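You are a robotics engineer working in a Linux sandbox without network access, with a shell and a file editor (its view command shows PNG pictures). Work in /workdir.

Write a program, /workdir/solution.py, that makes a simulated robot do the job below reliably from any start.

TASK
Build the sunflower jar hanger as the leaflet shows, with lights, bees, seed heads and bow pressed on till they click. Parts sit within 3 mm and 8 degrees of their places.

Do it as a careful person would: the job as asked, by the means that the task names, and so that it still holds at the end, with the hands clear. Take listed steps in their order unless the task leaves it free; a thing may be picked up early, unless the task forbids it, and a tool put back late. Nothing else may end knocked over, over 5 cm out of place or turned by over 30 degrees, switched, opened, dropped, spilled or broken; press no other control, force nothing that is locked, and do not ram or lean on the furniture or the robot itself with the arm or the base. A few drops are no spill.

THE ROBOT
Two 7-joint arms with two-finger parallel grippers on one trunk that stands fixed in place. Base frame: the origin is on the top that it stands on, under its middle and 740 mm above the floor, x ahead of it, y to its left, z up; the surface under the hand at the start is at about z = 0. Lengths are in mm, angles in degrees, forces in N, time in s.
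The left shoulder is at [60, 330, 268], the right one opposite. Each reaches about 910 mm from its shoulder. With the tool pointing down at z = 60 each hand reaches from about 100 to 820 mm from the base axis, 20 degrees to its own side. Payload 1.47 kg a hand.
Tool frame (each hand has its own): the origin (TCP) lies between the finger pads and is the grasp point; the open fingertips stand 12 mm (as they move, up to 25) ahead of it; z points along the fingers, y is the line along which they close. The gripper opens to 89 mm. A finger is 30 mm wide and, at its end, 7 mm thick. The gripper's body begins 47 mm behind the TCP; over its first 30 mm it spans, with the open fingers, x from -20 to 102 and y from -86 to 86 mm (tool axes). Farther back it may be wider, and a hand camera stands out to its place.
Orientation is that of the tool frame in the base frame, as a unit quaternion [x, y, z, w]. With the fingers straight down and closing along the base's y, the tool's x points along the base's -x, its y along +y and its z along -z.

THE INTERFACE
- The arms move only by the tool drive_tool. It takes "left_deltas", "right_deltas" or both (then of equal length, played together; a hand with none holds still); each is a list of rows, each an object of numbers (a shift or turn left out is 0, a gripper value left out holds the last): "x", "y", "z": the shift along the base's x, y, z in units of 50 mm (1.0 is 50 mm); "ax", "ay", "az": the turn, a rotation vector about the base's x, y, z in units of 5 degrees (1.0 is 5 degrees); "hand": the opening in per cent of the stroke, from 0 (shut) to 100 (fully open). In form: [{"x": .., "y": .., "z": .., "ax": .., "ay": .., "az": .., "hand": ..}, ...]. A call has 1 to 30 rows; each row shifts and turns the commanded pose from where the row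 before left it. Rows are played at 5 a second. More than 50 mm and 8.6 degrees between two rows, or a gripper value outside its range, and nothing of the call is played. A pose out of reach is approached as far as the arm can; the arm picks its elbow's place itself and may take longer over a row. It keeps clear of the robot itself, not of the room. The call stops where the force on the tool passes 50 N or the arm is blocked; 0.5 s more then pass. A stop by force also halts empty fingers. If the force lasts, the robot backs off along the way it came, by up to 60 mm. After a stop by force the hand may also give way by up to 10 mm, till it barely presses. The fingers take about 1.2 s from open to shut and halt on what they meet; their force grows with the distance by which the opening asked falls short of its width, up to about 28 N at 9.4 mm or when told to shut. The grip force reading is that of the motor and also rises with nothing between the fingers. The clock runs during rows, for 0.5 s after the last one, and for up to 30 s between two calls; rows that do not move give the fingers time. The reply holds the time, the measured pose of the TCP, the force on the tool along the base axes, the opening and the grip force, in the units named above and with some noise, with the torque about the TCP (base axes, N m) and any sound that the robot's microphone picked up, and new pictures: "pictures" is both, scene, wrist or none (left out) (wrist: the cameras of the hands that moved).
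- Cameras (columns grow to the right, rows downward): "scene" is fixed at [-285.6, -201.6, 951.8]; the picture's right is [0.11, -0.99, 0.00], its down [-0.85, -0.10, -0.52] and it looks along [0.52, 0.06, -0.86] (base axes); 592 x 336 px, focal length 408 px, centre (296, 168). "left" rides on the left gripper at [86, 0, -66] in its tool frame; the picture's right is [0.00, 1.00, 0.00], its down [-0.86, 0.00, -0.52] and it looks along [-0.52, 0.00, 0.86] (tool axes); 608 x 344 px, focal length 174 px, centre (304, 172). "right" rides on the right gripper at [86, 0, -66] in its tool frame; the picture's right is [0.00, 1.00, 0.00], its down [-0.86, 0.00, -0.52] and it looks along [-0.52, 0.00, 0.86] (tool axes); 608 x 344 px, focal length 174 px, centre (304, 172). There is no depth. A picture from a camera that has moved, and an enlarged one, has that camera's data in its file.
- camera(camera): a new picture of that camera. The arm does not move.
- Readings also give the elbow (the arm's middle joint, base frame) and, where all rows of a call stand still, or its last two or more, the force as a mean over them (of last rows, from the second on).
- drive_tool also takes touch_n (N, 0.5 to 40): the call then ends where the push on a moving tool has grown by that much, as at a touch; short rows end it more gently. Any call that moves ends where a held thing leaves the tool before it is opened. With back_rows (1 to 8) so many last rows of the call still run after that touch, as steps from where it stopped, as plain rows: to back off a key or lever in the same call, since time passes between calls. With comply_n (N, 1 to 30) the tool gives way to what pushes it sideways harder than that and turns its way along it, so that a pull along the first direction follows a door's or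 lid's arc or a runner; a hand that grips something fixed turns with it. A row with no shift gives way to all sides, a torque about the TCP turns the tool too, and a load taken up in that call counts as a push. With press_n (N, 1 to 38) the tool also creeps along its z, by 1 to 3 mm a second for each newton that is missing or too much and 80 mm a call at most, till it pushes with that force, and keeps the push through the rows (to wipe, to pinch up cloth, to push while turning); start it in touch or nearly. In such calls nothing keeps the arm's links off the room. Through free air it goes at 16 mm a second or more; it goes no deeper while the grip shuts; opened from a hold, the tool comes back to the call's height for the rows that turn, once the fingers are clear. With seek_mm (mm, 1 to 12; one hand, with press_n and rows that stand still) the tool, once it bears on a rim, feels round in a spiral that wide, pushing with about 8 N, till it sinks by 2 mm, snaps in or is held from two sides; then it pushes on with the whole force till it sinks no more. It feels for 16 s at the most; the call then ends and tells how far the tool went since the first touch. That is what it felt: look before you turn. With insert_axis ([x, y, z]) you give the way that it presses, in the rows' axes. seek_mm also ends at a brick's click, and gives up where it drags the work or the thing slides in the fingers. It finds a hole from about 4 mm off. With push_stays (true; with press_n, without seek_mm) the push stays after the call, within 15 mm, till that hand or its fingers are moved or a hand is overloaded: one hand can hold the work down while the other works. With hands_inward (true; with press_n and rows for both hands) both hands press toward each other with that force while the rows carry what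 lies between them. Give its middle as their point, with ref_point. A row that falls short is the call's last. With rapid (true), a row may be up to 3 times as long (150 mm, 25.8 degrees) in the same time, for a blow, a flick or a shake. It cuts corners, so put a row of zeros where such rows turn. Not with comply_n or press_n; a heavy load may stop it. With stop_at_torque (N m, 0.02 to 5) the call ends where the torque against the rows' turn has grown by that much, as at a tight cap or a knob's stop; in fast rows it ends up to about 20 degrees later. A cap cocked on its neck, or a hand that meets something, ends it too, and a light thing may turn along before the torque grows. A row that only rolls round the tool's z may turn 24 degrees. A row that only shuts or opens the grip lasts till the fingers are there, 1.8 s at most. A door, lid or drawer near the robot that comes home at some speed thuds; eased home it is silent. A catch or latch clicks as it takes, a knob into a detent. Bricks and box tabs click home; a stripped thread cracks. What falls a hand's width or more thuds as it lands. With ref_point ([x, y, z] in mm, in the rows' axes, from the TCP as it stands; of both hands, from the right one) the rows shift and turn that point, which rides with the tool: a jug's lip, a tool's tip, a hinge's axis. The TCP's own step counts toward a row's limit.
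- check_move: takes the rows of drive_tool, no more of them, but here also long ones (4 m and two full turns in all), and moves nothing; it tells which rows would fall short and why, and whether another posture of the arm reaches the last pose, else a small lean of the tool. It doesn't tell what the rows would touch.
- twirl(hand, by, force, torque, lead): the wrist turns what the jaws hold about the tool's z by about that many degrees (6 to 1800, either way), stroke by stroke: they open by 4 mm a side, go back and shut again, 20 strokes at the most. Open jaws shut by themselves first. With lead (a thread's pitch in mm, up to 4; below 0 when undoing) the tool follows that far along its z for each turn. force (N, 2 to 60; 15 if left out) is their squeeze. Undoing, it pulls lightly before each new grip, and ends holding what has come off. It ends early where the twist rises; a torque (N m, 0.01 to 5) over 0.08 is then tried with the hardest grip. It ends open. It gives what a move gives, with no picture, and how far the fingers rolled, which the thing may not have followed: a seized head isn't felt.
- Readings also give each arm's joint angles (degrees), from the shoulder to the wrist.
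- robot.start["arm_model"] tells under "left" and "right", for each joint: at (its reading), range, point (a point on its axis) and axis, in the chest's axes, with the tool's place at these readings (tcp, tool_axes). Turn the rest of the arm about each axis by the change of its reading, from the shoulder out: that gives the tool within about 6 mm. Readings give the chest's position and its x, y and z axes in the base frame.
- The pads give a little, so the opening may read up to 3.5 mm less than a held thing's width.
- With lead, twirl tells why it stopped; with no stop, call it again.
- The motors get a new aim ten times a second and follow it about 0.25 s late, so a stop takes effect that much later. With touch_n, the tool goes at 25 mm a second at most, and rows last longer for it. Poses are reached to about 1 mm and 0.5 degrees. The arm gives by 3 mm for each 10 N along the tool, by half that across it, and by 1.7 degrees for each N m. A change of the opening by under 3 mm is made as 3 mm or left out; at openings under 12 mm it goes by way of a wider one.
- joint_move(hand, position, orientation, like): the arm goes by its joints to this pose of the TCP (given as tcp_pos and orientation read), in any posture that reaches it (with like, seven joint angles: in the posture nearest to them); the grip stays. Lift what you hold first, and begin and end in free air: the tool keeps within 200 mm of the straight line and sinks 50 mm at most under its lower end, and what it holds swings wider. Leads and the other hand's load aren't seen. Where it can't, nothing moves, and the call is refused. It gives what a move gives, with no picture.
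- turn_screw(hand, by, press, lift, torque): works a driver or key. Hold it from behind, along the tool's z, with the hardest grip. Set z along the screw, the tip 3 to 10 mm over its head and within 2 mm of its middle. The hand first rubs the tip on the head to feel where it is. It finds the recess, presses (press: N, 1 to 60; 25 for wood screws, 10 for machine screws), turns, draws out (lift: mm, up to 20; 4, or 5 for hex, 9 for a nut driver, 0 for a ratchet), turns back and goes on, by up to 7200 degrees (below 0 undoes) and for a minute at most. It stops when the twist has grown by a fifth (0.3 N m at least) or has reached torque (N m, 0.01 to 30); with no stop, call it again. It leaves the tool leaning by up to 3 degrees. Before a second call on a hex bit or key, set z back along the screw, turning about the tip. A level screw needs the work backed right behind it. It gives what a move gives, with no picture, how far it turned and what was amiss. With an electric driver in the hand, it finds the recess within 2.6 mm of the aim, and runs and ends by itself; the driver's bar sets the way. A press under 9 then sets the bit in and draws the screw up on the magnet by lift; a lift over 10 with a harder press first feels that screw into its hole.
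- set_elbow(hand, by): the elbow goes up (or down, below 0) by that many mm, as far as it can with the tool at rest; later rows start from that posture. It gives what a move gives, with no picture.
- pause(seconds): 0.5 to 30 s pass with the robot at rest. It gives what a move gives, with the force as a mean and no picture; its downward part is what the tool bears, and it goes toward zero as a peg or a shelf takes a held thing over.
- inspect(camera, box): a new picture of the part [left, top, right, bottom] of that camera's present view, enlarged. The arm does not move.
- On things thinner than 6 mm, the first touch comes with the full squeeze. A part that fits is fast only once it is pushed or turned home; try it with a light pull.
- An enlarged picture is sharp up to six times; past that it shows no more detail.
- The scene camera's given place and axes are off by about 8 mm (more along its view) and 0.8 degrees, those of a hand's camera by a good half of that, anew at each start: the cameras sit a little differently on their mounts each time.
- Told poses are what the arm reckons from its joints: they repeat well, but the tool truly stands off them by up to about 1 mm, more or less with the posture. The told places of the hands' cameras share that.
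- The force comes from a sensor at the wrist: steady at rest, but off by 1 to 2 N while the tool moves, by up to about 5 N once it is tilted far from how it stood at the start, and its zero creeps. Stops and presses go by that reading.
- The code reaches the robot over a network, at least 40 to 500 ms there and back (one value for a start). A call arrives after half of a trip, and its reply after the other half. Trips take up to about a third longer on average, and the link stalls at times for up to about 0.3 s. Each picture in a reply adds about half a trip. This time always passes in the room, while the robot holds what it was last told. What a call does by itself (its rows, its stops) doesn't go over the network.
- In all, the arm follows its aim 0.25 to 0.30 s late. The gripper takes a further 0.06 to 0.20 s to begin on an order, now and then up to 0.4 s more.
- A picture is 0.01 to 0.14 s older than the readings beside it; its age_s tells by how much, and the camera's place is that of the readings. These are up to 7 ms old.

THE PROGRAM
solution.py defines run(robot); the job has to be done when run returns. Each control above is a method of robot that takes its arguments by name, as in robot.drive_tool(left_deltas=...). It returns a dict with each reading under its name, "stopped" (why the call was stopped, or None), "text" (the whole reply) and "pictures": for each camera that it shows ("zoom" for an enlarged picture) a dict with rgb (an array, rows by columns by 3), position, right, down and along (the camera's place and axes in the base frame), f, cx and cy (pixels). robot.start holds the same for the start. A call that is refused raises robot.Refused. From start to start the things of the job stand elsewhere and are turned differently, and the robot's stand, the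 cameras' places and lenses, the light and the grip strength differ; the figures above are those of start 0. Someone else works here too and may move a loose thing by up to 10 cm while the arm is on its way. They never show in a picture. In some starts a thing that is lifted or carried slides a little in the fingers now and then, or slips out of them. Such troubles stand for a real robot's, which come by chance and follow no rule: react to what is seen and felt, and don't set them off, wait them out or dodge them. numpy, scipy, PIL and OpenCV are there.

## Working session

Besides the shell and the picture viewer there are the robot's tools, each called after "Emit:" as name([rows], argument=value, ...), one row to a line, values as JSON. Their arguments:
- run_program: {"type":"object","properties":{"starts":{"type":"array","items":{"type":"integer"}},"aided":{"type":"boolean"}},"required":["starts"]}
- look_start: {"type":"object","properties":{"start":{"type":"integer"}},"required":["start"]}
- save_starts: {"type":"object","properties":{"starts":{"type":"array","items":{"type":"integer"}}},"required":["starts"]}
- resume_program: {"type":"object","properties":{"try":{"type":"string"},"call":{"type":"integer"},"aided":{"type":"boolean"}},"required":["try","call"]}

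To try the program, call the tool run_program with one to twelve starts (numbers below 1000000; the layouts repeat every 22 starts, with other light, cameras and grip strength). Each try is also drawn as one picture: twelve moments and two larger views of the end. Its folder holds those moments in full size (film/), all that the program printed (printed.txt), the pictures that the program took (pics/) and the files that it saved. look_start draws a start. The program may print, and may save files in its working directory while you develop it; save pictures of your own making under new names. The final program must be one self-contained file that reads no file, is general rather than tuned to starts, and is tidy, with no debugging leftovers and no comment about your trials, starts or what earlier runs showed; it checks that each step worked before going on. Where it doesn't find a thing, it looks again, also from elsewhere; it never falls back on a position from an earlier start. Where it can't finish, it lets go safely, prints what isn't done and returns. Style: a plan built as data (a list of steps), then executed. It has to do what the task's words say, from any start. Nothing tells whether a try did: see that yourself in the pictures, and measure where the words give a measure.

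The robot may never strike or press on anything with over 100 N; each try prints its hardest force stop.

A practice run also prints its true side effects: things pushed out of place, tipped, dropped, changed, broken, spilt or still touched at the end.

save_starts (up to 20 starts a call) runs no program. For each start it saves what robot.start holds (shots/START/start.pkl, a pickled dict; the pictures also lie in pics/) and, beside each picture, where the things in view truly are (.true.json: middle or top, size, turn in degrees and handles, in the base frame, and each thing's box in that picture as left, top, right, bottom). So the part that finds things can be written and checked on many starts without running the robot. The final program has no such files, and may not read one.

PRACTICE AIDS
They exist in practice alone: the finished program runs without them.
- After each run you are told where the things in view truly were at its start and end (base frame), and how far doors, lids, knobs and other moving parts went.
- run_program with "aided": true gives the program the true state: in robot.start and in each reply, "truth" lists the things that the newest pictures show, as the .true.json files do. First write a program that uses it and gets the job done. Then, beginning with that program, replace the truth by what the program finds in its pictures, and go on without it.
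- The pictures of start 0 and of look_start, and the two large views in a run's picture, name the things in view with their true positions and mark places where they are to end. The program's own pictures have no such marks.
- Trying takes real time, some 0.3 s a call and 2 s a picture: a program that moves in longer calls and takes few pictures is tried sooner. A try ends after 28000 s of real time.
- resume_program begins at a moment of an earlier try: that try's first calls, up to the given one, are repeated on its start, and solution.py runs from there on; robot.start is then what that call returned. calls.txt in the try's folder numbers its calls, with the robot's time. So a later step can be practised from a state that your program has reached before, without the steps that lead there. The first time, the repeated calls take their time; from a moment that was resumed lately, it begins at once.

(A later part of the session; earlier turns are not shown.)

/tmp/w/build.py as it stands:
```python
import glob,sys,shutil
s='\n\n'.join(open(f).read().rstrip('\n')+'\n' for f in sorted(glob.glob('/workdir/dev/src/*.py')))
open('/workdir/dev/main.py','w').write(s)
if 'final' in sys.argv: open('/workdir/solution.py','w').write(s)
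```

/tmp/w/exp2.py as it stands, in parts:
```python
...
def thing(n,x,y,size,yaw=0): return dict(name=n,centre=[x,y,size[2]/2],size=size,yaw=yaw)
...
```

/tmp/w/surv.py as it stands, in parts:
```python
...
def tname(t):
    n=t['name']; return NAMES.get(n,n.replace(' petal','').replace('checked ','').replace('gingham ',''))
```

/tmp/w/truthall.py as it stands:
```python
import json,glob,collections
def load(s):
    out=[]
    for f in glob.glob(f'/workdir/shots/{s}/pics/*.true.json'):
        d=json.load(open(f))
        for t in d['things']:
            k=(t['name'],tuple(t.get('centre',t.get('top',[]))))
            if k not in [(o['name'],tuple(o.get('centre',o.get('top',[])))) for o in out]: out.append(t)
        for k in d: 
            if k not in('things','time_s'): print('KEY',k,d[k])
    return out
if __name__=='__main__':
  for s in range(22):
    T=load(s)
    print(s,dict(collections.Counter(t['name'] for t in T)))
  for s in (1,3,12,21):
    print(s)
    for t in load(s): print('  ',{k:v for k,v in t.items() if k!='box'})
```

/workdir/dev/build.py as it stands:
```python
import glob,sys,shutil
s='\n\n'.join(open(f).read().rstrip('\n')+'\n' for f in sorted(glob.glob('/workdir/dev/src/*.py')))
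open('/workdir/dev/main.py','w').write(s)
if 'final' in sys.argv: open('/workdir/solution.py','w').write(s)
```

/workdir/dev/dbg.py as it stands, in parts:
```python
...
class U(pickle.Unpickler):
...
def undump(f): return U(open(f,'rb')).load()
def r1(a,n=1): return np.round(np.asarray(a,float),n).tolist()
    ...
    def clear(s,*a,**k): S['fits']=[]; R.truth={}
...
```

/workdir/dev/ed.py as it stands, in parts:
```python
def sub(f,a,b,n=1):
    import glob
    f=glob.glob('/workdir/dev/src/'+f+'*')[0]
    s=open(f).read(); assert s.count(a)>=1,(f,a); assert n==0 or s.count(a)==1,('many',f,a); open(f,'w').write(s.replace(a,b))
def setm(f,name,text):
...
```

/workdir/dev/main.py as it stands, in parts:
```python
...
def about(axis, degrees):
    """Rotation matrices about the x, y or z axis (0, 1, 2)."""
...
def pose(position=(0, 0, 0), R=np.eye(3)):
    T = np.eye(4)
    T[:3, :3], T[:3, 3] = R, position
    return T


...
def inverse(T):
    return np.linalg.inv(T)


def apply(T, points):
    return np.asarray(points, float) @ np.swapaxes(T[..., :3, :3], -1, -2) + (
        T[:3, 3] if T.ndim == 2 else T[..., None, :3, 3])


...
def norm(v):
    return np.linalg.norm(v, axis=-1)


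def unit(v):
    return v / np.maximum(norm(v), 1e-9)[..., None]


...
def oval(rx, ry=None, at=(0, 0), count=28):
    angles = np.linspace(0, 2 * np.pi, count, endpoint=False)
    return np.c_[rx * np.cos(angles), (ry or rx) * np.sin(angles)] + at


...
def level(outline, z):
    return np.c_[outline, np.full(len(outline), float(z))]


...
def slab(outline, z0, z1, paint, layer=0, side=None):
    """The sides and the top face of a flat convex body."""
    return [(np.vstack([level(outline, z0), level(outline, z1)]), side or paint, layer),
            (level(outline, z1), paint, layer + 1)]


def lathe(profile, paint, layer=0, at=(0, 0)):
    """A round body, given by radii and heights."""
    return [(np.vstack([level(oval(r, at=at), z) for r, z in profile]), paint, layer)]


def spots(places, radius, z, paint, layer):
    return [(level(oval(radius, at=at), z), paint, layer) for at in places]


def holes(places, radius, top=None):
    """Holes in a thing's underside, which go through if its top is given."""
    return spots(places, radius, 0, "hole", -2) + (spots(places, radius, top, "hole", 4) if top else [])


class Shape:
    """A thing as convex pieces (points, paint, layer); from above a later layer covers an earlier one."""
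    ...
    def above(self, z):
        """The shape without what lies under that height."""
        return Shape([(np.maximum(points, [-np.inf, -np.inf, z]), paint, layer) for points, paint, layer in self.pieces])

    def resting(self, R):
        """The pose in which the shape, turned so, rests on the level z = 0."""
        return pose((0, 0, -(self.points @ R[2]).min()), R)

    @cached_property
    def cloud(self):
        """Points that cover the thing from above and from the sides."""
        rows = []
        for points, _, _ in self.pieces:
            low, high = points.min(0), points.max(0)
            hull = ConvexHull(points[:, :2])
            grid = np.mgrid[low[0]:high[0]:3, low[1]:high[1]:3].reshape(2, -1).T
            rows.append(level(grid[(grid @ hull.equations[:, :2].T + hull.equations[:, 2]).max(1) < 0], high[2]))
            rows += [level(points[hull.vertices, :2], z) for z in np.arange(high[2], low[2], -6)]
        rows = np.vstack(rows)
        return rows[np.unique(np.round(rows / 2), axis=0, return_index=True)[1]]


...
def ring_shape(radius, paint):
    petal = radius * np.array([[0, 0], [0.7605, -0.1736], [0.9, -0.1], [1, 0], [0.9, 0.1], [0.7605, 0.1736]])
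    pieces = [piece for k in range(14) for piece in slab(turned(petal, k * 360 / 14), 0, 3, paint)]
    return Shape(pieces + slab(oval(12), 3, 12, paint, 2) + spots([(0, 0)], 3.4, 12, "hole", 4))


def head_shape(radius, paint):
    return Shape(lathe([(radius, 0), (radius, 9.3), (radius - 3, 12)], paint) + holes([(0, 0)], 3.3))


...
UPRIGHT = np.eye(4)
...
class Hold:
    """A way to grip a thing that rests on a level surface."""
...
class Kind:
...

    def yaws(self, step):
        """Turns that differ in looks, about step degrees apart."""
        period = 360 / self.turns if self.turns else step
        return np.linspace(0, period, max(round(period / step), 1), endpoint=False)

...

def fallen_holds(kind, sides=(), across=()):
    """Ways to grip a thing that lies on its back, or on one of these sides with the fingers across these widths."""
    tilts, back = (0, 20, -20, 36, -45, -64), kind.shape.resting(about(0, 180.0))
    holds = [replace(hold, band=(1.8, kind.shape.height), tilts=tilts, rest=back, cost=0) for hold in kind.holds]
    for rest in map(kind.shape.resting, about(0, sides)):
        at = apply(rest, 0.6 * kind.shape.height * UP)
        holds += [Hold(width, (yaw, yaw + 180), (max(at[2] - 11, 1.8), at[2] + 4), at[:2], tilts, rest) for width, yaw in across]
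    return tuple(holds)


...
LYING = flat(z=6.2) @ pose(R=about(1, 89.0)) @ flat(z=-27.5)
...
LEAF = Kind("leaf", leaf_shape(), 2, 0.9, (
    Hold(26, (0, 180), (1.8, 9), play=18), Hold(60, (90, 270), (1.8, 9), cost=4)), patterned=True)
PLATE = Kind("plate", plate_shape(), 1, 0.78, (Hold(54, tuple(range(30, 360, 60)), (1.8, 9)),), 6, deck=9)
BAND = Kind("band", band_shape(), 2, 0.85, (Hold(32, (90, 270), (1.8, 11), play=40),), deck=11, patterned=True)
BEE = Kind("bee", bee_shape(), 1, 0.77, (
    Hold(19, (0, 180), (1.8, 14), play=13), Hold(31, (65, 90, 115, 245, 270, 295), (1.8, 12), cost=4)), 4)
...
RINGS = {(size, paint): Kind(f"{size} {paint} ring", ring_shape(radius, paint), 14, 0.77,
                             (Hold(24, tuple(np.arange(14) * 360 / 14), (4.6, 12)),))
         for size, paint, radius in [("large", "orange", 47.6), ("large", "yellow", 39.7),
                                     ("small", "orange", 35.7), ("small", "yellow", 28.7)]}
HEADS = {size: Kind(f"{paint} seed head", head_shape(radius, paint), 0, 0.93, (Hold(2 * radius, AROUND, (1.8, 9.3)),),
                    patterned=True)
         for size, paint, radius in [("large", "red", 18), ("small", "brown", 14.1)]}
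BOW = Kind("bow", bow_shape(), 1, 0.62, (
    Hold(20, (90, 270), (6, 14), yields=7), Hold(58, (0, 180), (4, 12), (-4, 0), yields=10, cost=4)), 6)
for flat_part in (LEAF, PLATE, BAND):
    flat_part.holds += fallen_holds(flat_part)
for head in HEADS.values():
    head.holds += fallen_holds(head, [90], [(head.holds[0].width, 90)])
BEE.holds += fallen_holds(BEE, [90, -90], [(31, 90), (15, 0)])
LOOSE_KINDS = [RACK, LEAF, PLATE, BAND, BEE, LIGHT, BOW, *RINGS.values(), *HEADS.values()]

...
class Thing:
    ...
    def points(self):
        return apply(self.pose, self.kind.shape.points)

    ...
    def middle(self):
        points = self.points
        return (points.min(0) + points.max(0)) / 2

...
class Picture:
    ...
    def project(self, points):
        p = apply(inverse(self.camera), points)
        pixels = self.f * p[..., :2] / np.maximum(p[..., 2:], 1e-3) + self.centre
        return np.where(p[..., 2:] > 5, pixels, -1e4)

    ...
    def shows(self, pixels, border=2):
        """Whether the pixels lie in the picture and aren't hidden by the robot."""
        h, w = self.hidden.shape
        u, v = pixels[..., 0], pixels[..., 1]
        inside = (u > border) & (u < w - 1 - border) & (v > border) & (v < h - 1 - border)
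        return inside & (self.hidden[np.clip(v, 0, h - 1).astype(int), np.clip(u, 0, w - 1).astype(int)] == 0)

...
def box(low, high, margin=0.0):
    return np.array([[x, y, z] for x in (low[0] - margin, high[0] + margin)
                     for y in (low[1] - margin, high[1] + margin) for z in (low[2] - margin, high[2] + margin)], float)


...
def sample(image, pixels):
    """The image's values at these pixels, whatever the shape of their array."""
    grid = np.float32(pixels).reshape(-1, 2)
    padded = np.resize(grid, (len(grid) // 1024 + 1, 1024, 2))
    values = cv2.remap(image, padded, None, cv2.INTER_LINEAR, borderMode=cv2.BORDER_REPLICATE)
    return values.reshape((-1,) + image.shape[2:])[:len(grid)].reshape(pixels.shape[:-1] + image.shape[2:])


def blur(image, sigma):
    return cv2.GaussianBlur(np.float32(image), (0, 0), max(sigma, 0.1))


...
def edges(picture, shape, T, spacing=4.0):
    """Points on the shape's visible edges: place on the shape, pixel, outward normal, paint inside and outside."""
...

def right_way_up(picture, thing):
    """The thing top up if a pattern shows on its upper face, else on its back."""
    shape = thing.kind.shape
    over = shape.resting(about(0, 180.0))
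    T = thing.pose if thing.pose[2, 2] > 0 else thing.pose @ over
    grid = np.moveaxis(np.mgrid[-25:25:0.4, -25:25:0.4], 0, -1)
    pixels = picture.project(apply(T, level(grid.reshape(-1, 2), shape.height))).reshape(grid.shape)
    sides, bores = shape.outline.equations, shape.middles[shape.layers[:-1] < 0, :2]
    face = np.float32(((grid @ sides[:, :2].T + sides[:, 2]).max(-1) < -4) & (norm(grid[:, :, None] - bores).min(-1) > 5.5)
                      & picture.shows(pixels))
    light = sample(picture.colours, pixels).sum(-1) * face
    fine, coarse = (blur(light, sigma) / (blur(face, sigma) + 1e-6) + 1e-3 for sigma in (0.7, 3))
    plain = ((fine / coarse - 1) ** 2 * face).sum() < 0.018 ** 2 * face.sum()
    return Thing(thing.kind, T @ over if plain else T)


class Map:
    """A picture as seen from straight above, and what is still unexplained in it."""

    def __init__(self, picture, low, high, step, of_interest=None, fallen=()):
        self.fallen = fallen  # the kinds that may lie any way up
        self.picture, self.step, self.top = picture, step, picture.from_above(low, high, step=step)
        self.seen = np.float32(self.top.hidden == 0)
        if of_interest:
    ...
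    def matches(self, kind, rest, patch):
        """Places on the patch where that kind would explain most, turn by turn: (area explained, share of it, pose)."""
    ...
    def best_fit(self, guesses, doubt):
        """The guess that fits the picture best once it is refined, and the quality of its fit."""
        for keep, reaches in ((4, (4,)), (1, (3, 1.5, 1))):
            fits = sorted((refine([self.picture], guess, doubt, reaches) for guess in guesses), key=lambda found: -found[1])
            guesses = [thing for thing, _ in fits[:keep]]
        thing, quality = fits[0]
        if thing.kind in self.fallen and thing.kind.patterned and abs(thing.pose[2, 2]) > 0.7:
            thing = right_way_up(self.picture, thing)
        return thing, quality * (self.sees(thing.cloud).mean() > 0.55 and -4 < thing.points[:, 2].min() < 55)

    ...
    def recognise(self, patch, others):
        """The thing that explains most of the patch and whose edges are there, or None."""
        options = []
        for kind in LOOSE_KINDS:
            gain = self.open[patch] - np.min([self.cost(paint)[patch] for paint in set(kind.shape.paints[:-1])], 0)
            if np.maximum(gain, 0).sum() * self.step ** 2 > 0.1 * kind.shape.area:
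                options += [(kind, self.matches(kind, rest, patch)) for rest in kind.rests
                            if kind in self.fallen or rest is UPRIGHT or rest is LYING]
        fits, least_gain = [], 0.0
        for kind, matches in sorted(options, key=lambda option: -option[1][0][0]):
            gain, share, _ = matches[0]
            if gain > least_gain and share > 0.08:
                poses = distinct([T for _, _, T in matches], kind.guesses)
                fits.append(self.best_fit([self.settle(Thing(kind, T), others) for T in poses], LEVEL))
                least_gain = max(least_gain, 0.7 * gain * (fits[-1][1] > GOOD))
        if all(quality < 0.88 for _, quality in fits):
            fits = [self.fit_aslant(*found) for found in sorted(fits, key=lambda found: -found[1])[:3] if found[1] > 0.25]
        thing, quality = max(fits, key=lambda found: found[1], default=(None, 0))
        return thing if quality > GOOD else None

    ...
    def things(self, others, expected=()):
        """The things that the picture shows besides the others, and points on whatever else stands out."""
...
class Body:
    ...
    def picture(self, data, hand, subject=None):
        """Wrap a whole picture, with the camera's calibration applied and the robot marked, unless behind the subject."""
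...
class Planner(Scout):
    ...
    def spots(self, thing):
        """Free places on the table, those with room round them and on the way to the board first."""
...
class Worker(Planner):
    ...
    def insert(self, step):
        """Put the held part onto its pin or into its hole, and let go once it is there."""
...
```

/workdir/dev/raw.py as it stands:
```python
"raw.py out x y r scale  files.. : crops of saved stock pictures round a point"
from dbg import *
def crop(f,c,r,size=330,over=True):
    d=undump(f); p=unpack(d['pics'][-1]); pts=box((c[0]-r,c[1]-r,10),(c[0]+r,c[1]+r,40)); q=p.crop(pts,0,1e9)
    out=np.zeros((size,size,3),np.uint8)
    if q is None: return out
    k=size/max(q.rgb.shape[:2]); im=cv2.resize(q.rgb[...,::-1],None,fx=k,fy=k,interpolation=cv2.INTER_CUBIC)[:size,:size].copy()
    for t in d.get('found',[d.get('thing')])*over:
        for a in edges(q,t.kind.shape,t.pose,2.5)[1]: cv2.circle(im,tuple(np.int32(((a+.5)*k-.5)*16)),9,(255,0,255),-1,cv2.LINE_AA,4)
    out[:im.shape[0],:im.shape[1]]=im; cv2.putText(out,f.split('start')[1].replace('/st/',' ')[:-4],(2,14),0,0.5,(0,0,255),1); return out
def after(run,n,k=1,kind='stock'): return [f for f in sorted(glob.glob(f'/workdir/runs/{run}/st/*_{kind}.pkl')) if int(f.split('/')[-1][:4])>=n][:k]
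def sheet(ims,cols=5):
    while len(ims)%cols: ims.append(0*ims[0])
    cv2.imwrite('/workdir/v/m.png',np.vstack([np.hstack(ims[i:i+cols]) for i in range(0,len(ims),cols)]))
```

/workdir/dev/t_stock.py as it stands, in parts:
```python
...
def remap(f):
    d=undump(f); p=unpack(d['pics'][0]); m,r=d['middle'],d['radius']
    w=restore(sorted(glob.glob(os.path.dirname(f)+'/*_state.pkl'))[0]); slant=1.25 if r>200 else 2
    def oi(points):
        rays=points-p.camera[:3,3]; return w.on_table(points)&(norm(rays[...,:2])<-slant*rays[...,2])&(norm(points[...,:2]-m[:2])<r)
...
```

View /workdir/v/m.png

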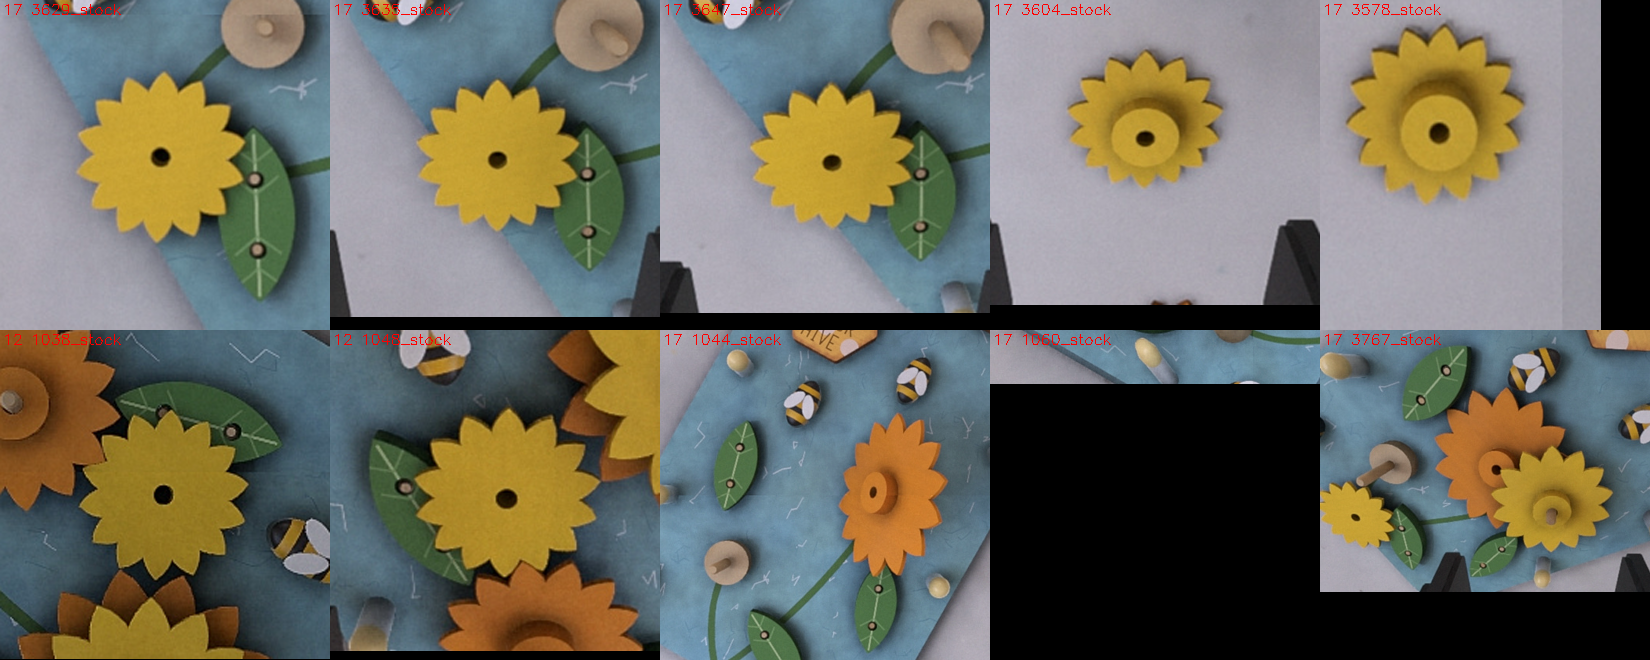

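```bash
cd /workdir/dev; awk -F'[][ ]' '$2+0>=1090 && $2+0<=1260' ../runs/033_start18/trace.txt | cut -c1-210 | grep -v TROUBLE | head -48; cat > t_v.py <<'E'
from raw import *
ims=[]
for run,n,k,name in [('033_start18',1093,4,'red'),('033_start18',1210,4,'brown'),('033_start19',1421,2,'X'),('033_start7',985,5,'light')]:
    c=None
    for f in after(run,n,k):
        d=undump(f); t=[t for t in d['found'] if name in t.kind.name and t.middle[2]>9]
        if t: c=t[0].middle
        if name=='X': c=(278,-321)
        if c is not None: ims.append(crop(f,c,70 if name=='X' else 32))
sheet(ims)
E
python3 t_v.py
```

```text
[1090 1453s]   picked w 36.0
[1093 1458s] PRINT INJECT: red seed head seat tilt 0 at [306.0, 257.0, 130.0]
[1093 1458s] PRINT red seed head: injected
[1114 1467s]   stock [305.0, 268.0] 444.0 cpu5 found ['rack@[381.3, 558.3, 8.0] y0.3 l0.0 ', 'red seed head@[274.0, 258.9, 22.5] y3.3 l35.8 '] unk 8 known 4
[1114 1467s]  plan red seed head cpu0 red seed head@[274.0, 258.9, 22.5] y3.3 l35.8 right c8.7 tilt15 open 43 ease 0.0  
[1123 1488s]   stock [274.0, 259.0] 73.0 cpu1 found ['red seed head@[276.2, 260.6, 26.3] y-3.5 l17.7 '] unk 0 known 4
[1123 1488s] PRINT red seed head: the red seed head isn't where it was
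[1123 1488s]  plan red seed head cpu0 red seed head@[276.2, 260.6, 26.3] y-3.5 l17.7 right c2.0 tilt18 open 48 ease 0.0  
[1131 1499s]   stock [276.0, 261.0] 73.0 cpu1 found ['red seed head@[275.9, 260.2, 26.7] y-6.9 l18.9 '] unk 0 known 4
[1137 1510s]   picked w 35.5
[1143 1515s]   held q0.98 n 13 moved [-0.3, 1.1, -1.0, -1.2, -16.6, -0.2] w 35.5 red seed head@[327.2, 238.8, 71.0] y-25.1 l16.5 
[1144 1515s]   board q0.86 n 1 moved [0.1, -0.0, -0.1] [0.01, -0.02, 0.03]
[1144 1515s] PRINT red seed head: the red seed head or the board has shifted
[1149 1522s]   held q1.00 n 1 moved [0.0, -0.8, 0.6, -0.1, -1.0, 0.0] w 35.5 red seed head@[325.9, 238.3, 71.1] y-86.3 l1.0 
[1150 1522s]   board q0.79 n 1 moved [-0.2, -0.1, -0.0] [-0.0, -0.0, -0.05]
[1153 1527s]   lower F 4 left 9.0 off [0.3, 0.3] F [1.3, -0.7, 0.7]
[1154 1544s]   in False at [1.2, 3.5, 6.6]
[1159 1547s]   held q0.99 n 1 moved [-0.6, -0.2, -2.3, 0.0, -1.1, 0.0] w 35.5 red seed head@[325.9, 236.1, 73.4] y-86.4 l1.4 
[1160 1547s]   board q0.78 n 1 moved [0.5, -0.3, 0.1] [0.01, -0.0, 0.0]
[1163 1552s]   lower F 4 left 8.5 off [0.6, -0.0] F [1.1, -0.3, 1.1]
[1164 1570s]   in False at [-0.0, 1.8, 4.5]
[1169 1573s]   held q1.00 n 1 moved [0.0, 0.2, -3.6, -0.1, -1.6, -0.0] w 35.5 red seed head@[326.8, 236.0, 74.7] y-86.5 l1.4 
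[1170 1573s]   board q0.76 n 1 moved [0.3, 0.1, -0.1] [-0.01, -0.01, 0.01]
[1173 1578s]   lower F 4 left 7.9 off [-0.2, 0.4] F [1.2, 0.1, 0.6]
[1174 1595s]   in False at [3.7, 4.3, 4.4]
[1179 1599s]   held q1.00 n 1 moved [0.2, -0.2, -4.3, -0.0, -3.2, 0.1] w 35.5 red seed head@[326.5, 236.1, 74.3] y-86.7 l3.1 
[1180 1599s]   board q0.75 n 1 moved [0.1, -0.4, -0.1] [0.0, -0.0, 0.02]
[1183 1604s]   lower F 4 left 8.7 off [0.1, 1.0] F [1.6, 0.5, 0.2]
[1184 1621s]   in False at [-3.1, 2.6, 5.2]
[1185 1622s] PRINT red seed head: the red seed head won't go on
[1186 1623s] PRINT red seed head: the red seed head can't be brought to its place in this grip
[1186 1623s] PRINT red seed head: the red seed head can't be brought to its place in this grip
[1186 1623s] PRINT red seed head: the red seed head can't be brought to its place in this grip
[1186 1623s] PRINT red seed head: the red seed head can't be brought to its place in this grip
[1186 1623s] PRINT red seed head: the red seed head can't be brought to its place in this grip
[1186 1623s] PRINT red seed head: the red seed head can't be brought to its place in this grip
[1186 1623s] PRINT red seed head: the red seed head can't be brought to its place in this grip
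[1186 1623s] PRINT red seed head: the red seed head can't be brought to its place in this grip
[1186 1623s] PRINT Stopped the red seed head can't be fitted
[1187 1626s]   lower F 4 left 65.5 off [321.1, 234.7] F [2.0, -0.2, 0.4]
[1191 1632s] STEP brown seed head real 2197
[1191 1632s]  plan brown seed head cpu0 brown seed head@[386.1, -159.9, 6.0] y2.7 l0.0 right c2.6 tilt0 open 40.2 ease 0.0  
[1198 1640s]   stock [386.0, -160.0] 69.1 cpu1 found ['brown seed head@[385.8, -159.5, 6.0] y0.0 l0.0 '] unk 0 known 3
[1204 1650s]   picked w 27.5
[1210 1662s] PRINT INJECT: brown seed head seat tilt 0 at [250.0, 277.0, 128.0]
[1210 1662s] PRINT brown seed head: injected
[1227 1670s]   stock [245.0, 268.0] 444.0 cpu5 found ['brown seed head@[289.3, 280.4, 12.2] y-4.1 l6.2 '] unk 188 known 3
[1227 1670s]  plan brown seed head cpu1 brown seed head@[289.3, 280.4, 12.2] y-4.1 l6.2 right c6.5 tilt19 open 35.2 ease 1.0  
```

View /workdir/v/m.png

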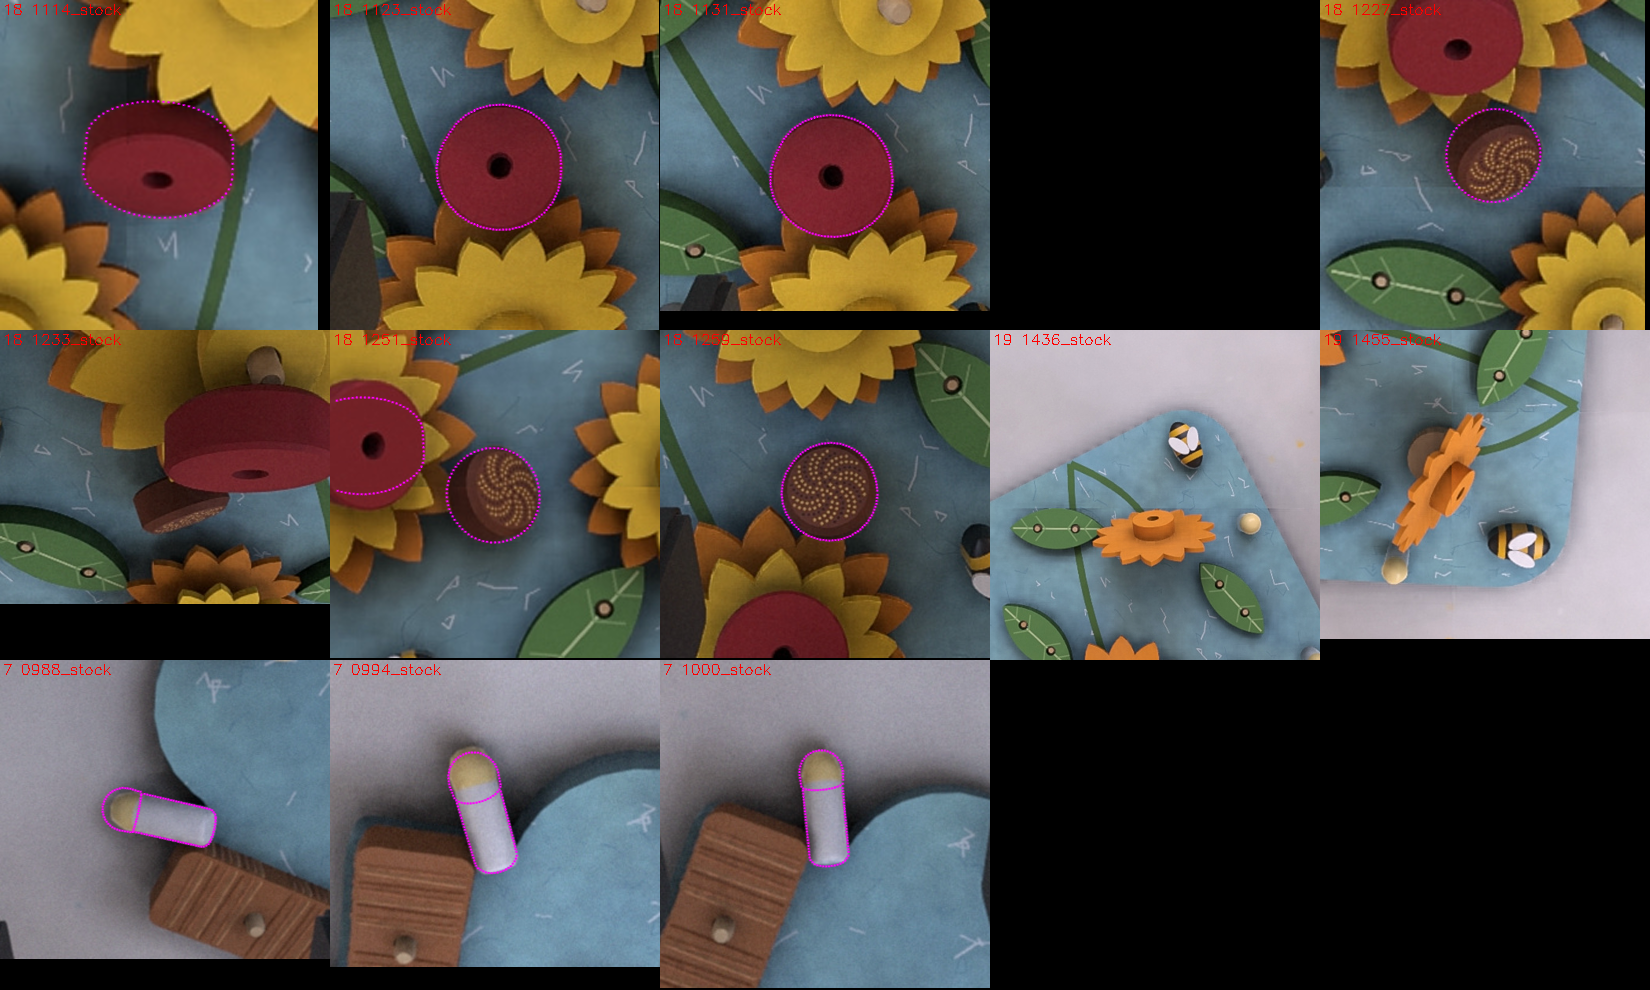

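```bash
cd /workdir/dev; cat t_stock.py; cat ed.py; cat kit.py | head -80; ls
```

```text
from dbg import *
def remap(f):
    d=undump(f); p=unpack(d['pics'][0]); m,r=d['middle'],d['radius']
    w=restore(sorted(glob.glob(os.path.dirname(f)+'/*_state.pkl'))[0]); slant=1.25 if r>200 else 2
    def oi(points):
        rays=points-p.camera[:3,3]; return w.on_table(points)&(norm(rays[...,:2])<-slant*rays[...,2])&(norm(points[...,:2]-m[:2])<r)
    area=level(np.mgrid[-r:r:25j,-r:r:25j].reshape(2,-1).T+m[:2],6); area=area[oi(area)&p.shows(p.project(area))]
    return d,Map(p,area[:,:2].min(0)-r/12,area[:,:2].max(0)+r/12,1.0,oi)
def ds(t): return f'{t.kind.name}{r1(t.middle,0)}'+('' if t.lies_level else ' ASLANT %.0f'%np.degrees(np.arccos(t.rest[2,:3]@t.pose[2,:3])))
if __name__=='__main__':
  ims=[]; T=0;N=0
  for f in sorted(sum((glob.glob(f'/workdir/runs/{a}/st/*_stock.pkl') for a in sys.argv[2:]),[])):
    d,top=remap(f); t0=time.time(); found,unk=top.things(d['others']); T+=time.time()-t0; N+=1
    new=[t for t in found if not any(o.kind.name==t.kind.name and norm(o.middle-t.middle)<4 for o in d['found'])]; gone=[t for t in d['found'] if not any(o.kind.name==t.kind.name and norm(o.middle-t.middle)<4 for o in found)]
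    if new or gone:
        print(f[14:-10],int(d['radius']),'new',[ds(t) for t in new],'gone',[ds(t) for t in gone],flush=True)
        for t in new:
            im=overlay(top.picture,[t],2,14); im=cv2.resize(im,None,fx=230/max(im.shape),fy=230/max(im.shape)); cv2.putText(im,f[23:-10].replace('/st','')+t.kind.name[:10],(2,12),0,0.45,(0,0,255),1); ims.append(im)
  print(N,'%.0fs'%T)
  if ims: cv2.imwrite(f'/workdir/v/{sys.argv[1]}.png',mont(ims[:48],8))
def sub(f,a,b,n=1):
    import glob
    f=glob.glob('/workdir/dev/src/'+f+'*')[0]
    s=open(f).read(); assert s.count(a)>=1,(f,a); assert n==0 or s.count(a)==1,('many',f,a); open(f,'w').write(s.replace(a,b))
def setm(f,name,text):
    "replace a method or function by name"
    import glob,re
    f=glob.glob('/workdir/dev/src/'+f+'*')[0]; L=open(f).read().split('\n')
    i=[k for k,l in enumerate(L) if re.match(r'\s*def '+name+r'\(',l)]; assert len(i)==1,(name,i); i=i[0]; ind=len(L[i])-len(L[i].lstrip()); j=i+1
    while j<len(L) and (not L[j].strip() or len(L[j])-len(L[j].lstrip())>ind): j+=1
    while not L[j-1].strip(): j-=1
    L[i:j]=text.strip('\n').split('\n') if text else []; open(f,'w').write('\n'.join(L))
import sys,pickle,time,glob,os; sys.path.insert(0,'/workdir/dev')
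from main import *
import truthall
from mont import mont
np.set_printoptions(suppress=True,linewidth=200,precision=2)
def pack(p):
    return dict(jpg=cv2.imencode('.jpg',p.rgb,[cv2.IMWRITE_JPEG_QUALITY,96,cv2.IMWRITE_JPEG_SAMPLING_FACTOR,cv2.IMWRITE_JPEG_SAMPLING_FACTOR_444])[1],hid=cv2.imencode('.png',p.hidden)[1],camera=p.camera,f=p.f,centre=p.centre,hand=p.hand,tool=p.tool,opening=p.opening,white=p.white)
def unpack(d):
    return Picture(cv2.imdecode(d['jpg'],1),d['camera'],d['f'],d['centre'],d['hand'],d['tool'],d['opening'],d['white'],cv2.imdecode(d['hid'],0))
def overlay(p,things,scale=1,margin=10,crop=True):
    q=p.crop(np.vstack([t.points for t in things]),margin,1e9) if crop else p
    if q is None: return np.zeros((10,10,3),np.uint8)
    im=cv2.resize(q.rgb[...,::-1],None,fx=scale,fy=scale,interpolation=cv2.INTER_CUBIC if scale>=1 else cv2.INTER_AREA)
    for t in things:
        for a in edges(q,t.kind.shape,t.pose,2.5)[1]: cv2.circle(im,tuple(np.int32(((a+0.5)*scale-0.5)*16)),10,(255,0,255),-1,cv2.LINE_AA,4)
    return im
class Fake:
    Refused=Exception
    def __init__(s,n): s.start=pickle.load(open(f'/workdir/shots/{n}/start.pkl','rb'))
class Logged:
    "wraps the robot: writes every call to log.txt"
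    def __init__(s,robot): s.r=robot; s.start=robot.start; s.Refused=robot.Refused; s.f=open('log.txt','w'); s.n=0; s.truth={}; s.maxf=0
    def __getattr__(s,name):
        def f(**k):
            short={a:(np.round(b,1).tolist() if a in('position','like') else (len(b),{x:round(y,3) for x,y in b[0].items() if y}) if 'deltas' in a else b) for a,b in k.items() if a!='orientation'}
            try: r=getattr(s.r,name)(**k)
            except s.Refused as e: print('REFUSED',name,short,e,file=s.f,flush=True); raise
            s.n+=1; h=k.get('hand') or ('left' if 'left_deltas' in k else 'right' if 'right_deltas' in k else None)
            print(s.n,r.get('t'),name,short,*([r[h+'_tcp_pos'],'q',r[h+'_joint angles'],'F',r[h+'_wrist_force'],'w',r[h+'_grip_width']] if h else []),(r.get('stopped') or '')[:70],r.get('heard',''),file=s.f,flush=True)
            if h: s.maxf=max(s.maxf,r[h+'_wrist_force'][2])
            if name in('camera','inspect'):
                for t in r.get('truth',[]): s.truth[(t['name'],*t.get('centre',[]))]=t
            return r
        return f
__pycache__
allplan.sh
ba.py
ba0.npy
base.py
boardtop.py
build.py
cal.pkl
d1.pkl
d2.pkl
dbg.py
drops.py
ed.py
exp.py
exp2.py
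final_v1.py
kin.py
kit.py
lab.pkl
leaflets.pkl
lows.py
main.py
mont.py
probe_all.pkl
raw.py
show.py
src
sumr.py
surv.py
t_bias.py
t_bow.py
t_cal.py
t_det.py
t_det2.py
t_det3.py
t_dim.py
t_feat.py
t_give.py
t_hand.py
t_leaflet.py
t_miss.py
t_paint.py
t_parts.py
t_parts2.py
t_plan.py
t_probe.py
t_probe2.py
t_ref.py
t_rough.py
t_stock.py
t_tune.py
t_v.py
t_why.py
truthall.py
wrapper.py
x_drop.py
x_flip.py
```

```bash
cd /workdir/dev; cp -r src /tmp/src_v1; cat > /tmp/e.py <<'E'
import sys; sys.path.insert(0,'/workdir/dev')
from ed import *
sub('10','''slab(oval(12), 3, 12, paint, 2) + spots([(0, 0)], 3.4, 12, "hole", 4))''','''slab(oval(12), 3, 12, paint, 2) + holes([(0, 0)], 3.4, 12))''')
sub('10','''    return Shape(lathe([(radius, 0), (radius, 9.3), (radius - 3, 12)], paint) + holes([(0, 0)], 3.3))''',
'''    return Shape(lathe([(radius, 0)], paint, -1) + lathe([(radius, 0), (radius, 9.3)], paint)
                 + lathe([(radius, 9.3), (radius - 3, 12)], paint, 1) + holes([(0, 0)], 3.3))''')
sub('10','''def fallen_holds(kind, sides=(), across=()):
    """Ways to grip a thing that lies on its back, or on one of these sides with the fingers across these widths."""
    tilts, back = (0, 20, -20, 36, -45, -64), kind.shape.resting(about(0, 180.0))
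    holds = [replace(hold, band=(1.8, kind.shape.height), tilts=tilts, rest=back, cost=0) for hold in kind.holds]
''','''def fallen_holds(kind, holds, sides=(), across=()):
    """These holds for a thing on its back; and for one on these sides, with the fingers across these widths."""
    tilts, back = (0, 20, -20, 36, -45, -64), kind.shape.resting(about(0, 180.0))
    holds = [replace(hold, band=(1.8, kind.shape.height), tilts=tilts, rest=back, cost=0) for hold in holds]
''')
sub('10','''for flat_part in (LEAF, PLATE, BAND):
    flat_part.holds += fallen_holds(flat_part)
for head in HEADS.values():
    head.holds += fallen_holds(head, [90], [(head.holds[0].width, 90)])
BEE.holds += fallen_holds(BEE, [90, -90], [(31, 90), (15, 0)])
''','''for flat_part in (LEAF, PLATE, BAND, BOW):
    flat_part.holds += fallen_holds(flat_part, flat_part.holds)
for ring in RINGS.values():
    ring.holds += fallen_holds(ring, [replace(ring.holds[0], width=1.95 * ring.shape.radius)])
for head in HEADS.values():
    head.holds += fallen_holds(head, head.holds, [90], [(head.holds[0].width, 90)])
BEE.holds += fallen_holds(BEE, BEE.holds, [90, -90], [(31, 90), (15, 0)])
''')
sub('10','''(Hold(24, tuple(np.arange(14) * 360 / 14), (4.6, 12)),))''','''(Hold(24, tuple(np.arange(14) * 360 / 14), (4.6, 12)),), patterned=True)''')
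sub('10','''    def yaws(self, step):''','''    @cached_property
    def leanings(self):
        """Ways in which it may lean on something."""
        return [self.shape.resting(about(0, tilt)) for tilt in (35.0, 62.0, 145.0)]

    def yaws(self, step):''')
setm('50','right_way_up','''
def right_way_up(picture, thing):
    """The thing with its top toward the camera if the face on that side shows a pattern, else turned over."""
    shape, facing = thing.kind.shape, unit(apply(inverse(thing.pose), picture.camera[:3, 3]))[2]
    if not thing.kind.patterned or abs(facing) < 0.5:
        return thing
    rim = shape.points[norm(shape.points[:, :2]) > 0.98 * shape.radius, 2]
    over = pose((0, 0, rim.min() + rim.max()), about(0, 180.0))
    underside = thing.pose if facing < 0 else thing.pose @ over
    grid = np.moveaxis(np.mgrid[-25:25:0.4, -25:25:0.4], 0, -1)
    pixels = picture.project(apply(underside, level(grid.reshape(-1, 2), 0))).reshape(grid.shape)
    sides, bores = shape.outline.equations, shape.middles[shape.layers[:-1] < -1, :2]
    face = np.float32(((grid @ sides[:, :2].T + sides[:, 2]).max(-1) < -4) & (norm(grid) < 0.7 * shape.radius)
                      & (norm(grid[:, :, None] - bores).min(-1) > 5.5) & picture.shows(pixels))
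    light = sample(picture.colours, pixels).sum(-1) * face
    fine, coarse = (blur(light, sigma) / (blur(face, sigma) + 1e-6) + 1e-3 for sigma in (0.7, 3))
    plain = ((fine / coarse - 1) ** 2 * face).sum() < 0.018 ** 2 * face.sum()
    STAT.append(np.sqrt(((fine / coarse - 1) ** 2 * face).sum() / face.sum()))
    return Thing(thing.kind, underside if plain else underside @ over)


STAT = []
''')
sub('50','''        if thing.kind in self.fallen and thing.kind.patterned and abs(thing.pose[2, 2]) > 0.7:
''','''        if thing.kind in self.fallen:
''')
sub('50','''                options += [(kind, self.matches(kind, rest, patch)) for rest in kind.rests
                            if kind in self.fallen or rest is UPRIGHT or rest is LYING]
''','''                rests = [rest for rest in kind.rests if rest is UPRIGHT or rest is LYING]
                options += [(kind, self.matches(kind, rest, patch))
                            for rest in (kind.rests + kind.leanings if kind in self.fallen else rests)]
''')
E
python3 /tmp/e.py; python3 build.py
cat > t_fall.py <<'E'
from t_stock import *
import raw
def redo(f,names):
    d,top=remap(f); top.fallen=[k for k in LOOSE_KINDS if any(n in k.name for n in names)]; t0=time.time(); main.STAT.clear()
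    found,unk=top.things(d['others']); return d,top,[t for t in found if t.kind in top.fallen],time.time()-t0
def show(top,ths,f,c=None,r=50):
    c=ths[0].middle if ths else c; r=max(ths[0].kind.shape.radius*1.4,25) if ths else r
    q=top.picture.crop(box((c[0]-r,c[1]-r,c[2]-10),(c[0]+r,c[1]+r,c[2]+10)),0,1e9); size=260; out=np.zeros((size,size,3),np.uint8)
    if q is None: return out
    k=size/max(q.rgb.shape[:2]); im=cv2.resize(q.rgb[...,::-1],None,fx=k,fy=k,interpolation=cv2.INTER_CUBIC)[:size,:size].copy()
    for t in ths:
        for a in edges(q,t.kind.shape,t.pose,2.5)[1]: cv2.circle(im,tuple(np.int32(((a+.5)*k-.5)*16)),8,(255,0,255),-1,cv2.LINE_AA,4)
    out[:im.shape[0],:im.shape[1]]=im; cv2.putText(out,f.split('start')[1].replace('/st/',' ')[:-10]+(' %.0f'%np.degrees(np.arccos(ths[0].pose[2,2])) if ths else ''),(2,14),0,0.5,(0,0,255),1); return out
def cases(L):
    ims=[]
    for run,n,k,name,c in L:
        for f in raw.after(run,n,k):
            d,top,th,dt=redo(f,[name]); th=[t for t in th if c is None or norm(t.middle[:2]-c)<60]
            tr=[(t['centre'],t['tilt']) for t in d['truth'] if name in tname(t) and 'centre' in t and (c is None or norm(np.array(t['centre'][:2])-c)<60)]
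            print(f[14:-10],'%.0fs'%dt,[(r1(t.middle,0),round(np.degrees(np.arccos(np.clip(t.pose[2,2],-1,1))))) for t in th],'T',tr[:1],r1(np.array(main.STAT)*100)[-6:],flush=True)
            if th or c is not None: ims.append(show(top,th,f,None if c is None else (*c,25)))
    raw.sheet(ims,7)
if __name__=='__main__':
    cases([('033_start17',3629,2,'small yellow',(336,-344)),('033_start12',1025,2,'small yellow',None),('033_start17',1030,5,'large orange',(360,-215)),('033_start19',1421,5,'small orange',(278,-321)),
    ('033_start18',1093,3,'red',(275,260)),('033_start18',1210,4,'brown',(289,280)),('033_start7',1117,3,'large orange',None),('033_start12',1192,3,'red',None)])
E
python3 t_fall.py
```

```text
033_start17/st/3629 7s [([334.0, -346.0, 18.0], 180)] T [([336.0, -344.0, 18.0], 180)] [7.8, 3.9, 1.6, 2.3, 4.5, 4.5]
033_start17/st/3635 1s [([335.0, -344.0, 18.0], 180)] T [([336.0, -344.0, 18.0], 180)] [0.5, 1.3, 1.3, 8.1, 0.5]
033_start12/st/1038 5s [([187.0, -90.0, 18.0], 180)] T [([187.0, -91.0, 18.0], 180)] [0.8, 0.8, 0.7, 0.8]
033_start12/st/1048 1s [([186.0, -91.0, 18.0], 180)] T [([187.0, -91.0, 18.0], 180)] [4.7, 4.7, 0.7, 10.8, 0.7]
033_start17/st/1044 5s [([381.0, -205.0, 53.0], 62)] T [([377.0, -207.0, 54.0], 54)] [3.8, 3.7, 3.7, 3.9, 4.0, 3.7]
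033_start17/st/1060 4s [] T [([377.0, -207.0, 54.0], 54)] []
033_start17/st/1078 7s [([381.0, -206.0, 53.0], 62)] T [([377.0, -207.0, 54.0], 54)] [5.0, 3.1, 3.3, 4.3, 4.3, 5.0]
033_start17/st/1091 4s [] T [([377.0, -207.0, 54.0], 54)] [2.9, 4.1, 4.1, 4.6, 4.6, 3.2]
033_start17/st/1105 8s [([380.0, -205.0, 53.0], 62)] T [([377.0, -207.0, 54.0], 54)] [4.0, 4.0, 4.0, 4.1, 4.3, 4.0]
033_start19/st/1436 4s [] T [([287.0, -305.0, 52.0], 67)] [4.7, 4.7, 5.2, 5.2]
033_start19/st/1455 4s [([288.0, -302.0, 47.0], 67)] T [([287.0, -305.0, 52.0], 67)] []
033_start19/st/1469 4s [([290.0, -301.0, 50.0], 67)] T [([287.0, -305.0, 52.0], 67)] [4.8, 4.8]
033_start19/st/1485 2s [([289.0, -302.0, 49.0], 67)] T [([287.0, -305.0, 52.0], 67)] [4.8, 4.9]
033_start19/st/1499 4s [([289.0, -302.0, 48.0], 67)] T [([287.0, -305.0, 52.0], 67)] [4.8, 4.8]
033_start18/st/1114 2s [([275.0, 259.0, 26.0], 145)] T [] [10.3, 8.2, 7.3, 0.6, 0.6, 2.3]
033_start18/st/1123 1s [([276.0, 261.0, 27.0], 145)] T [] [1.1, 3.5, 3.0, 1.1, 1.1, 1.1]
033_start18/st/1131 1s [([275.0, 261.0, 27.0], 145)] T [] [14.0, 4.0, 2.9, 1.1, 1.1, 1.1]
033_start18/st/1227 3s [([289.0, 278.0, 20.0], 39)] T [] [10.7, 10.2, 4.5, 6.3, 5.9, 5.8]
033_start18/st/1233 2s [] T [] [8.1, 10.7, 10.2, 9.7, 10.3, 10.7]
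033_start18/st/1251 3s [([289.0, 276.0, 17.0], 19)] T [] [8.3, 9.1, 8.8, 8.9, 9.1, 8.7]
033_start18/st/1259 1s [([289.0, 277.0, 25.0], 23)] T [] [11.9, 12.2, 12.1, 11.9, 11.9, 11.9]
033_start7/st/1132 4s [] T [([374.0, -228.0, 44.0], 35)] [6.3, 6.2, 6.9, 6.6, 6.3, 6.4]
033_start7/st/1147 4s [] T [([374.0, -228.0, 44.0], 35)] []
033_start7/st/1162 2s [] T [([374.0, -228.0, 44.0], 35)] []
033_start12/st/1209 3s [([207.0, -102.0, 26.0], 176)] T [] [1.3, 6.1, 4.4, 1.3, 1.3, 1.3]
033_start12/st/1215 2s [([207.0, -102.0, 31.0], 32)] T [] [3.3, 1.4, 5.7, 4.2, 3.7, 3.9]
033_start12/st/1233 7s [([207.0, -102.0, 27.0], 173)] T [] [1.4, 6.1, 10.7, 1.4, 1.4, 1.4]
```

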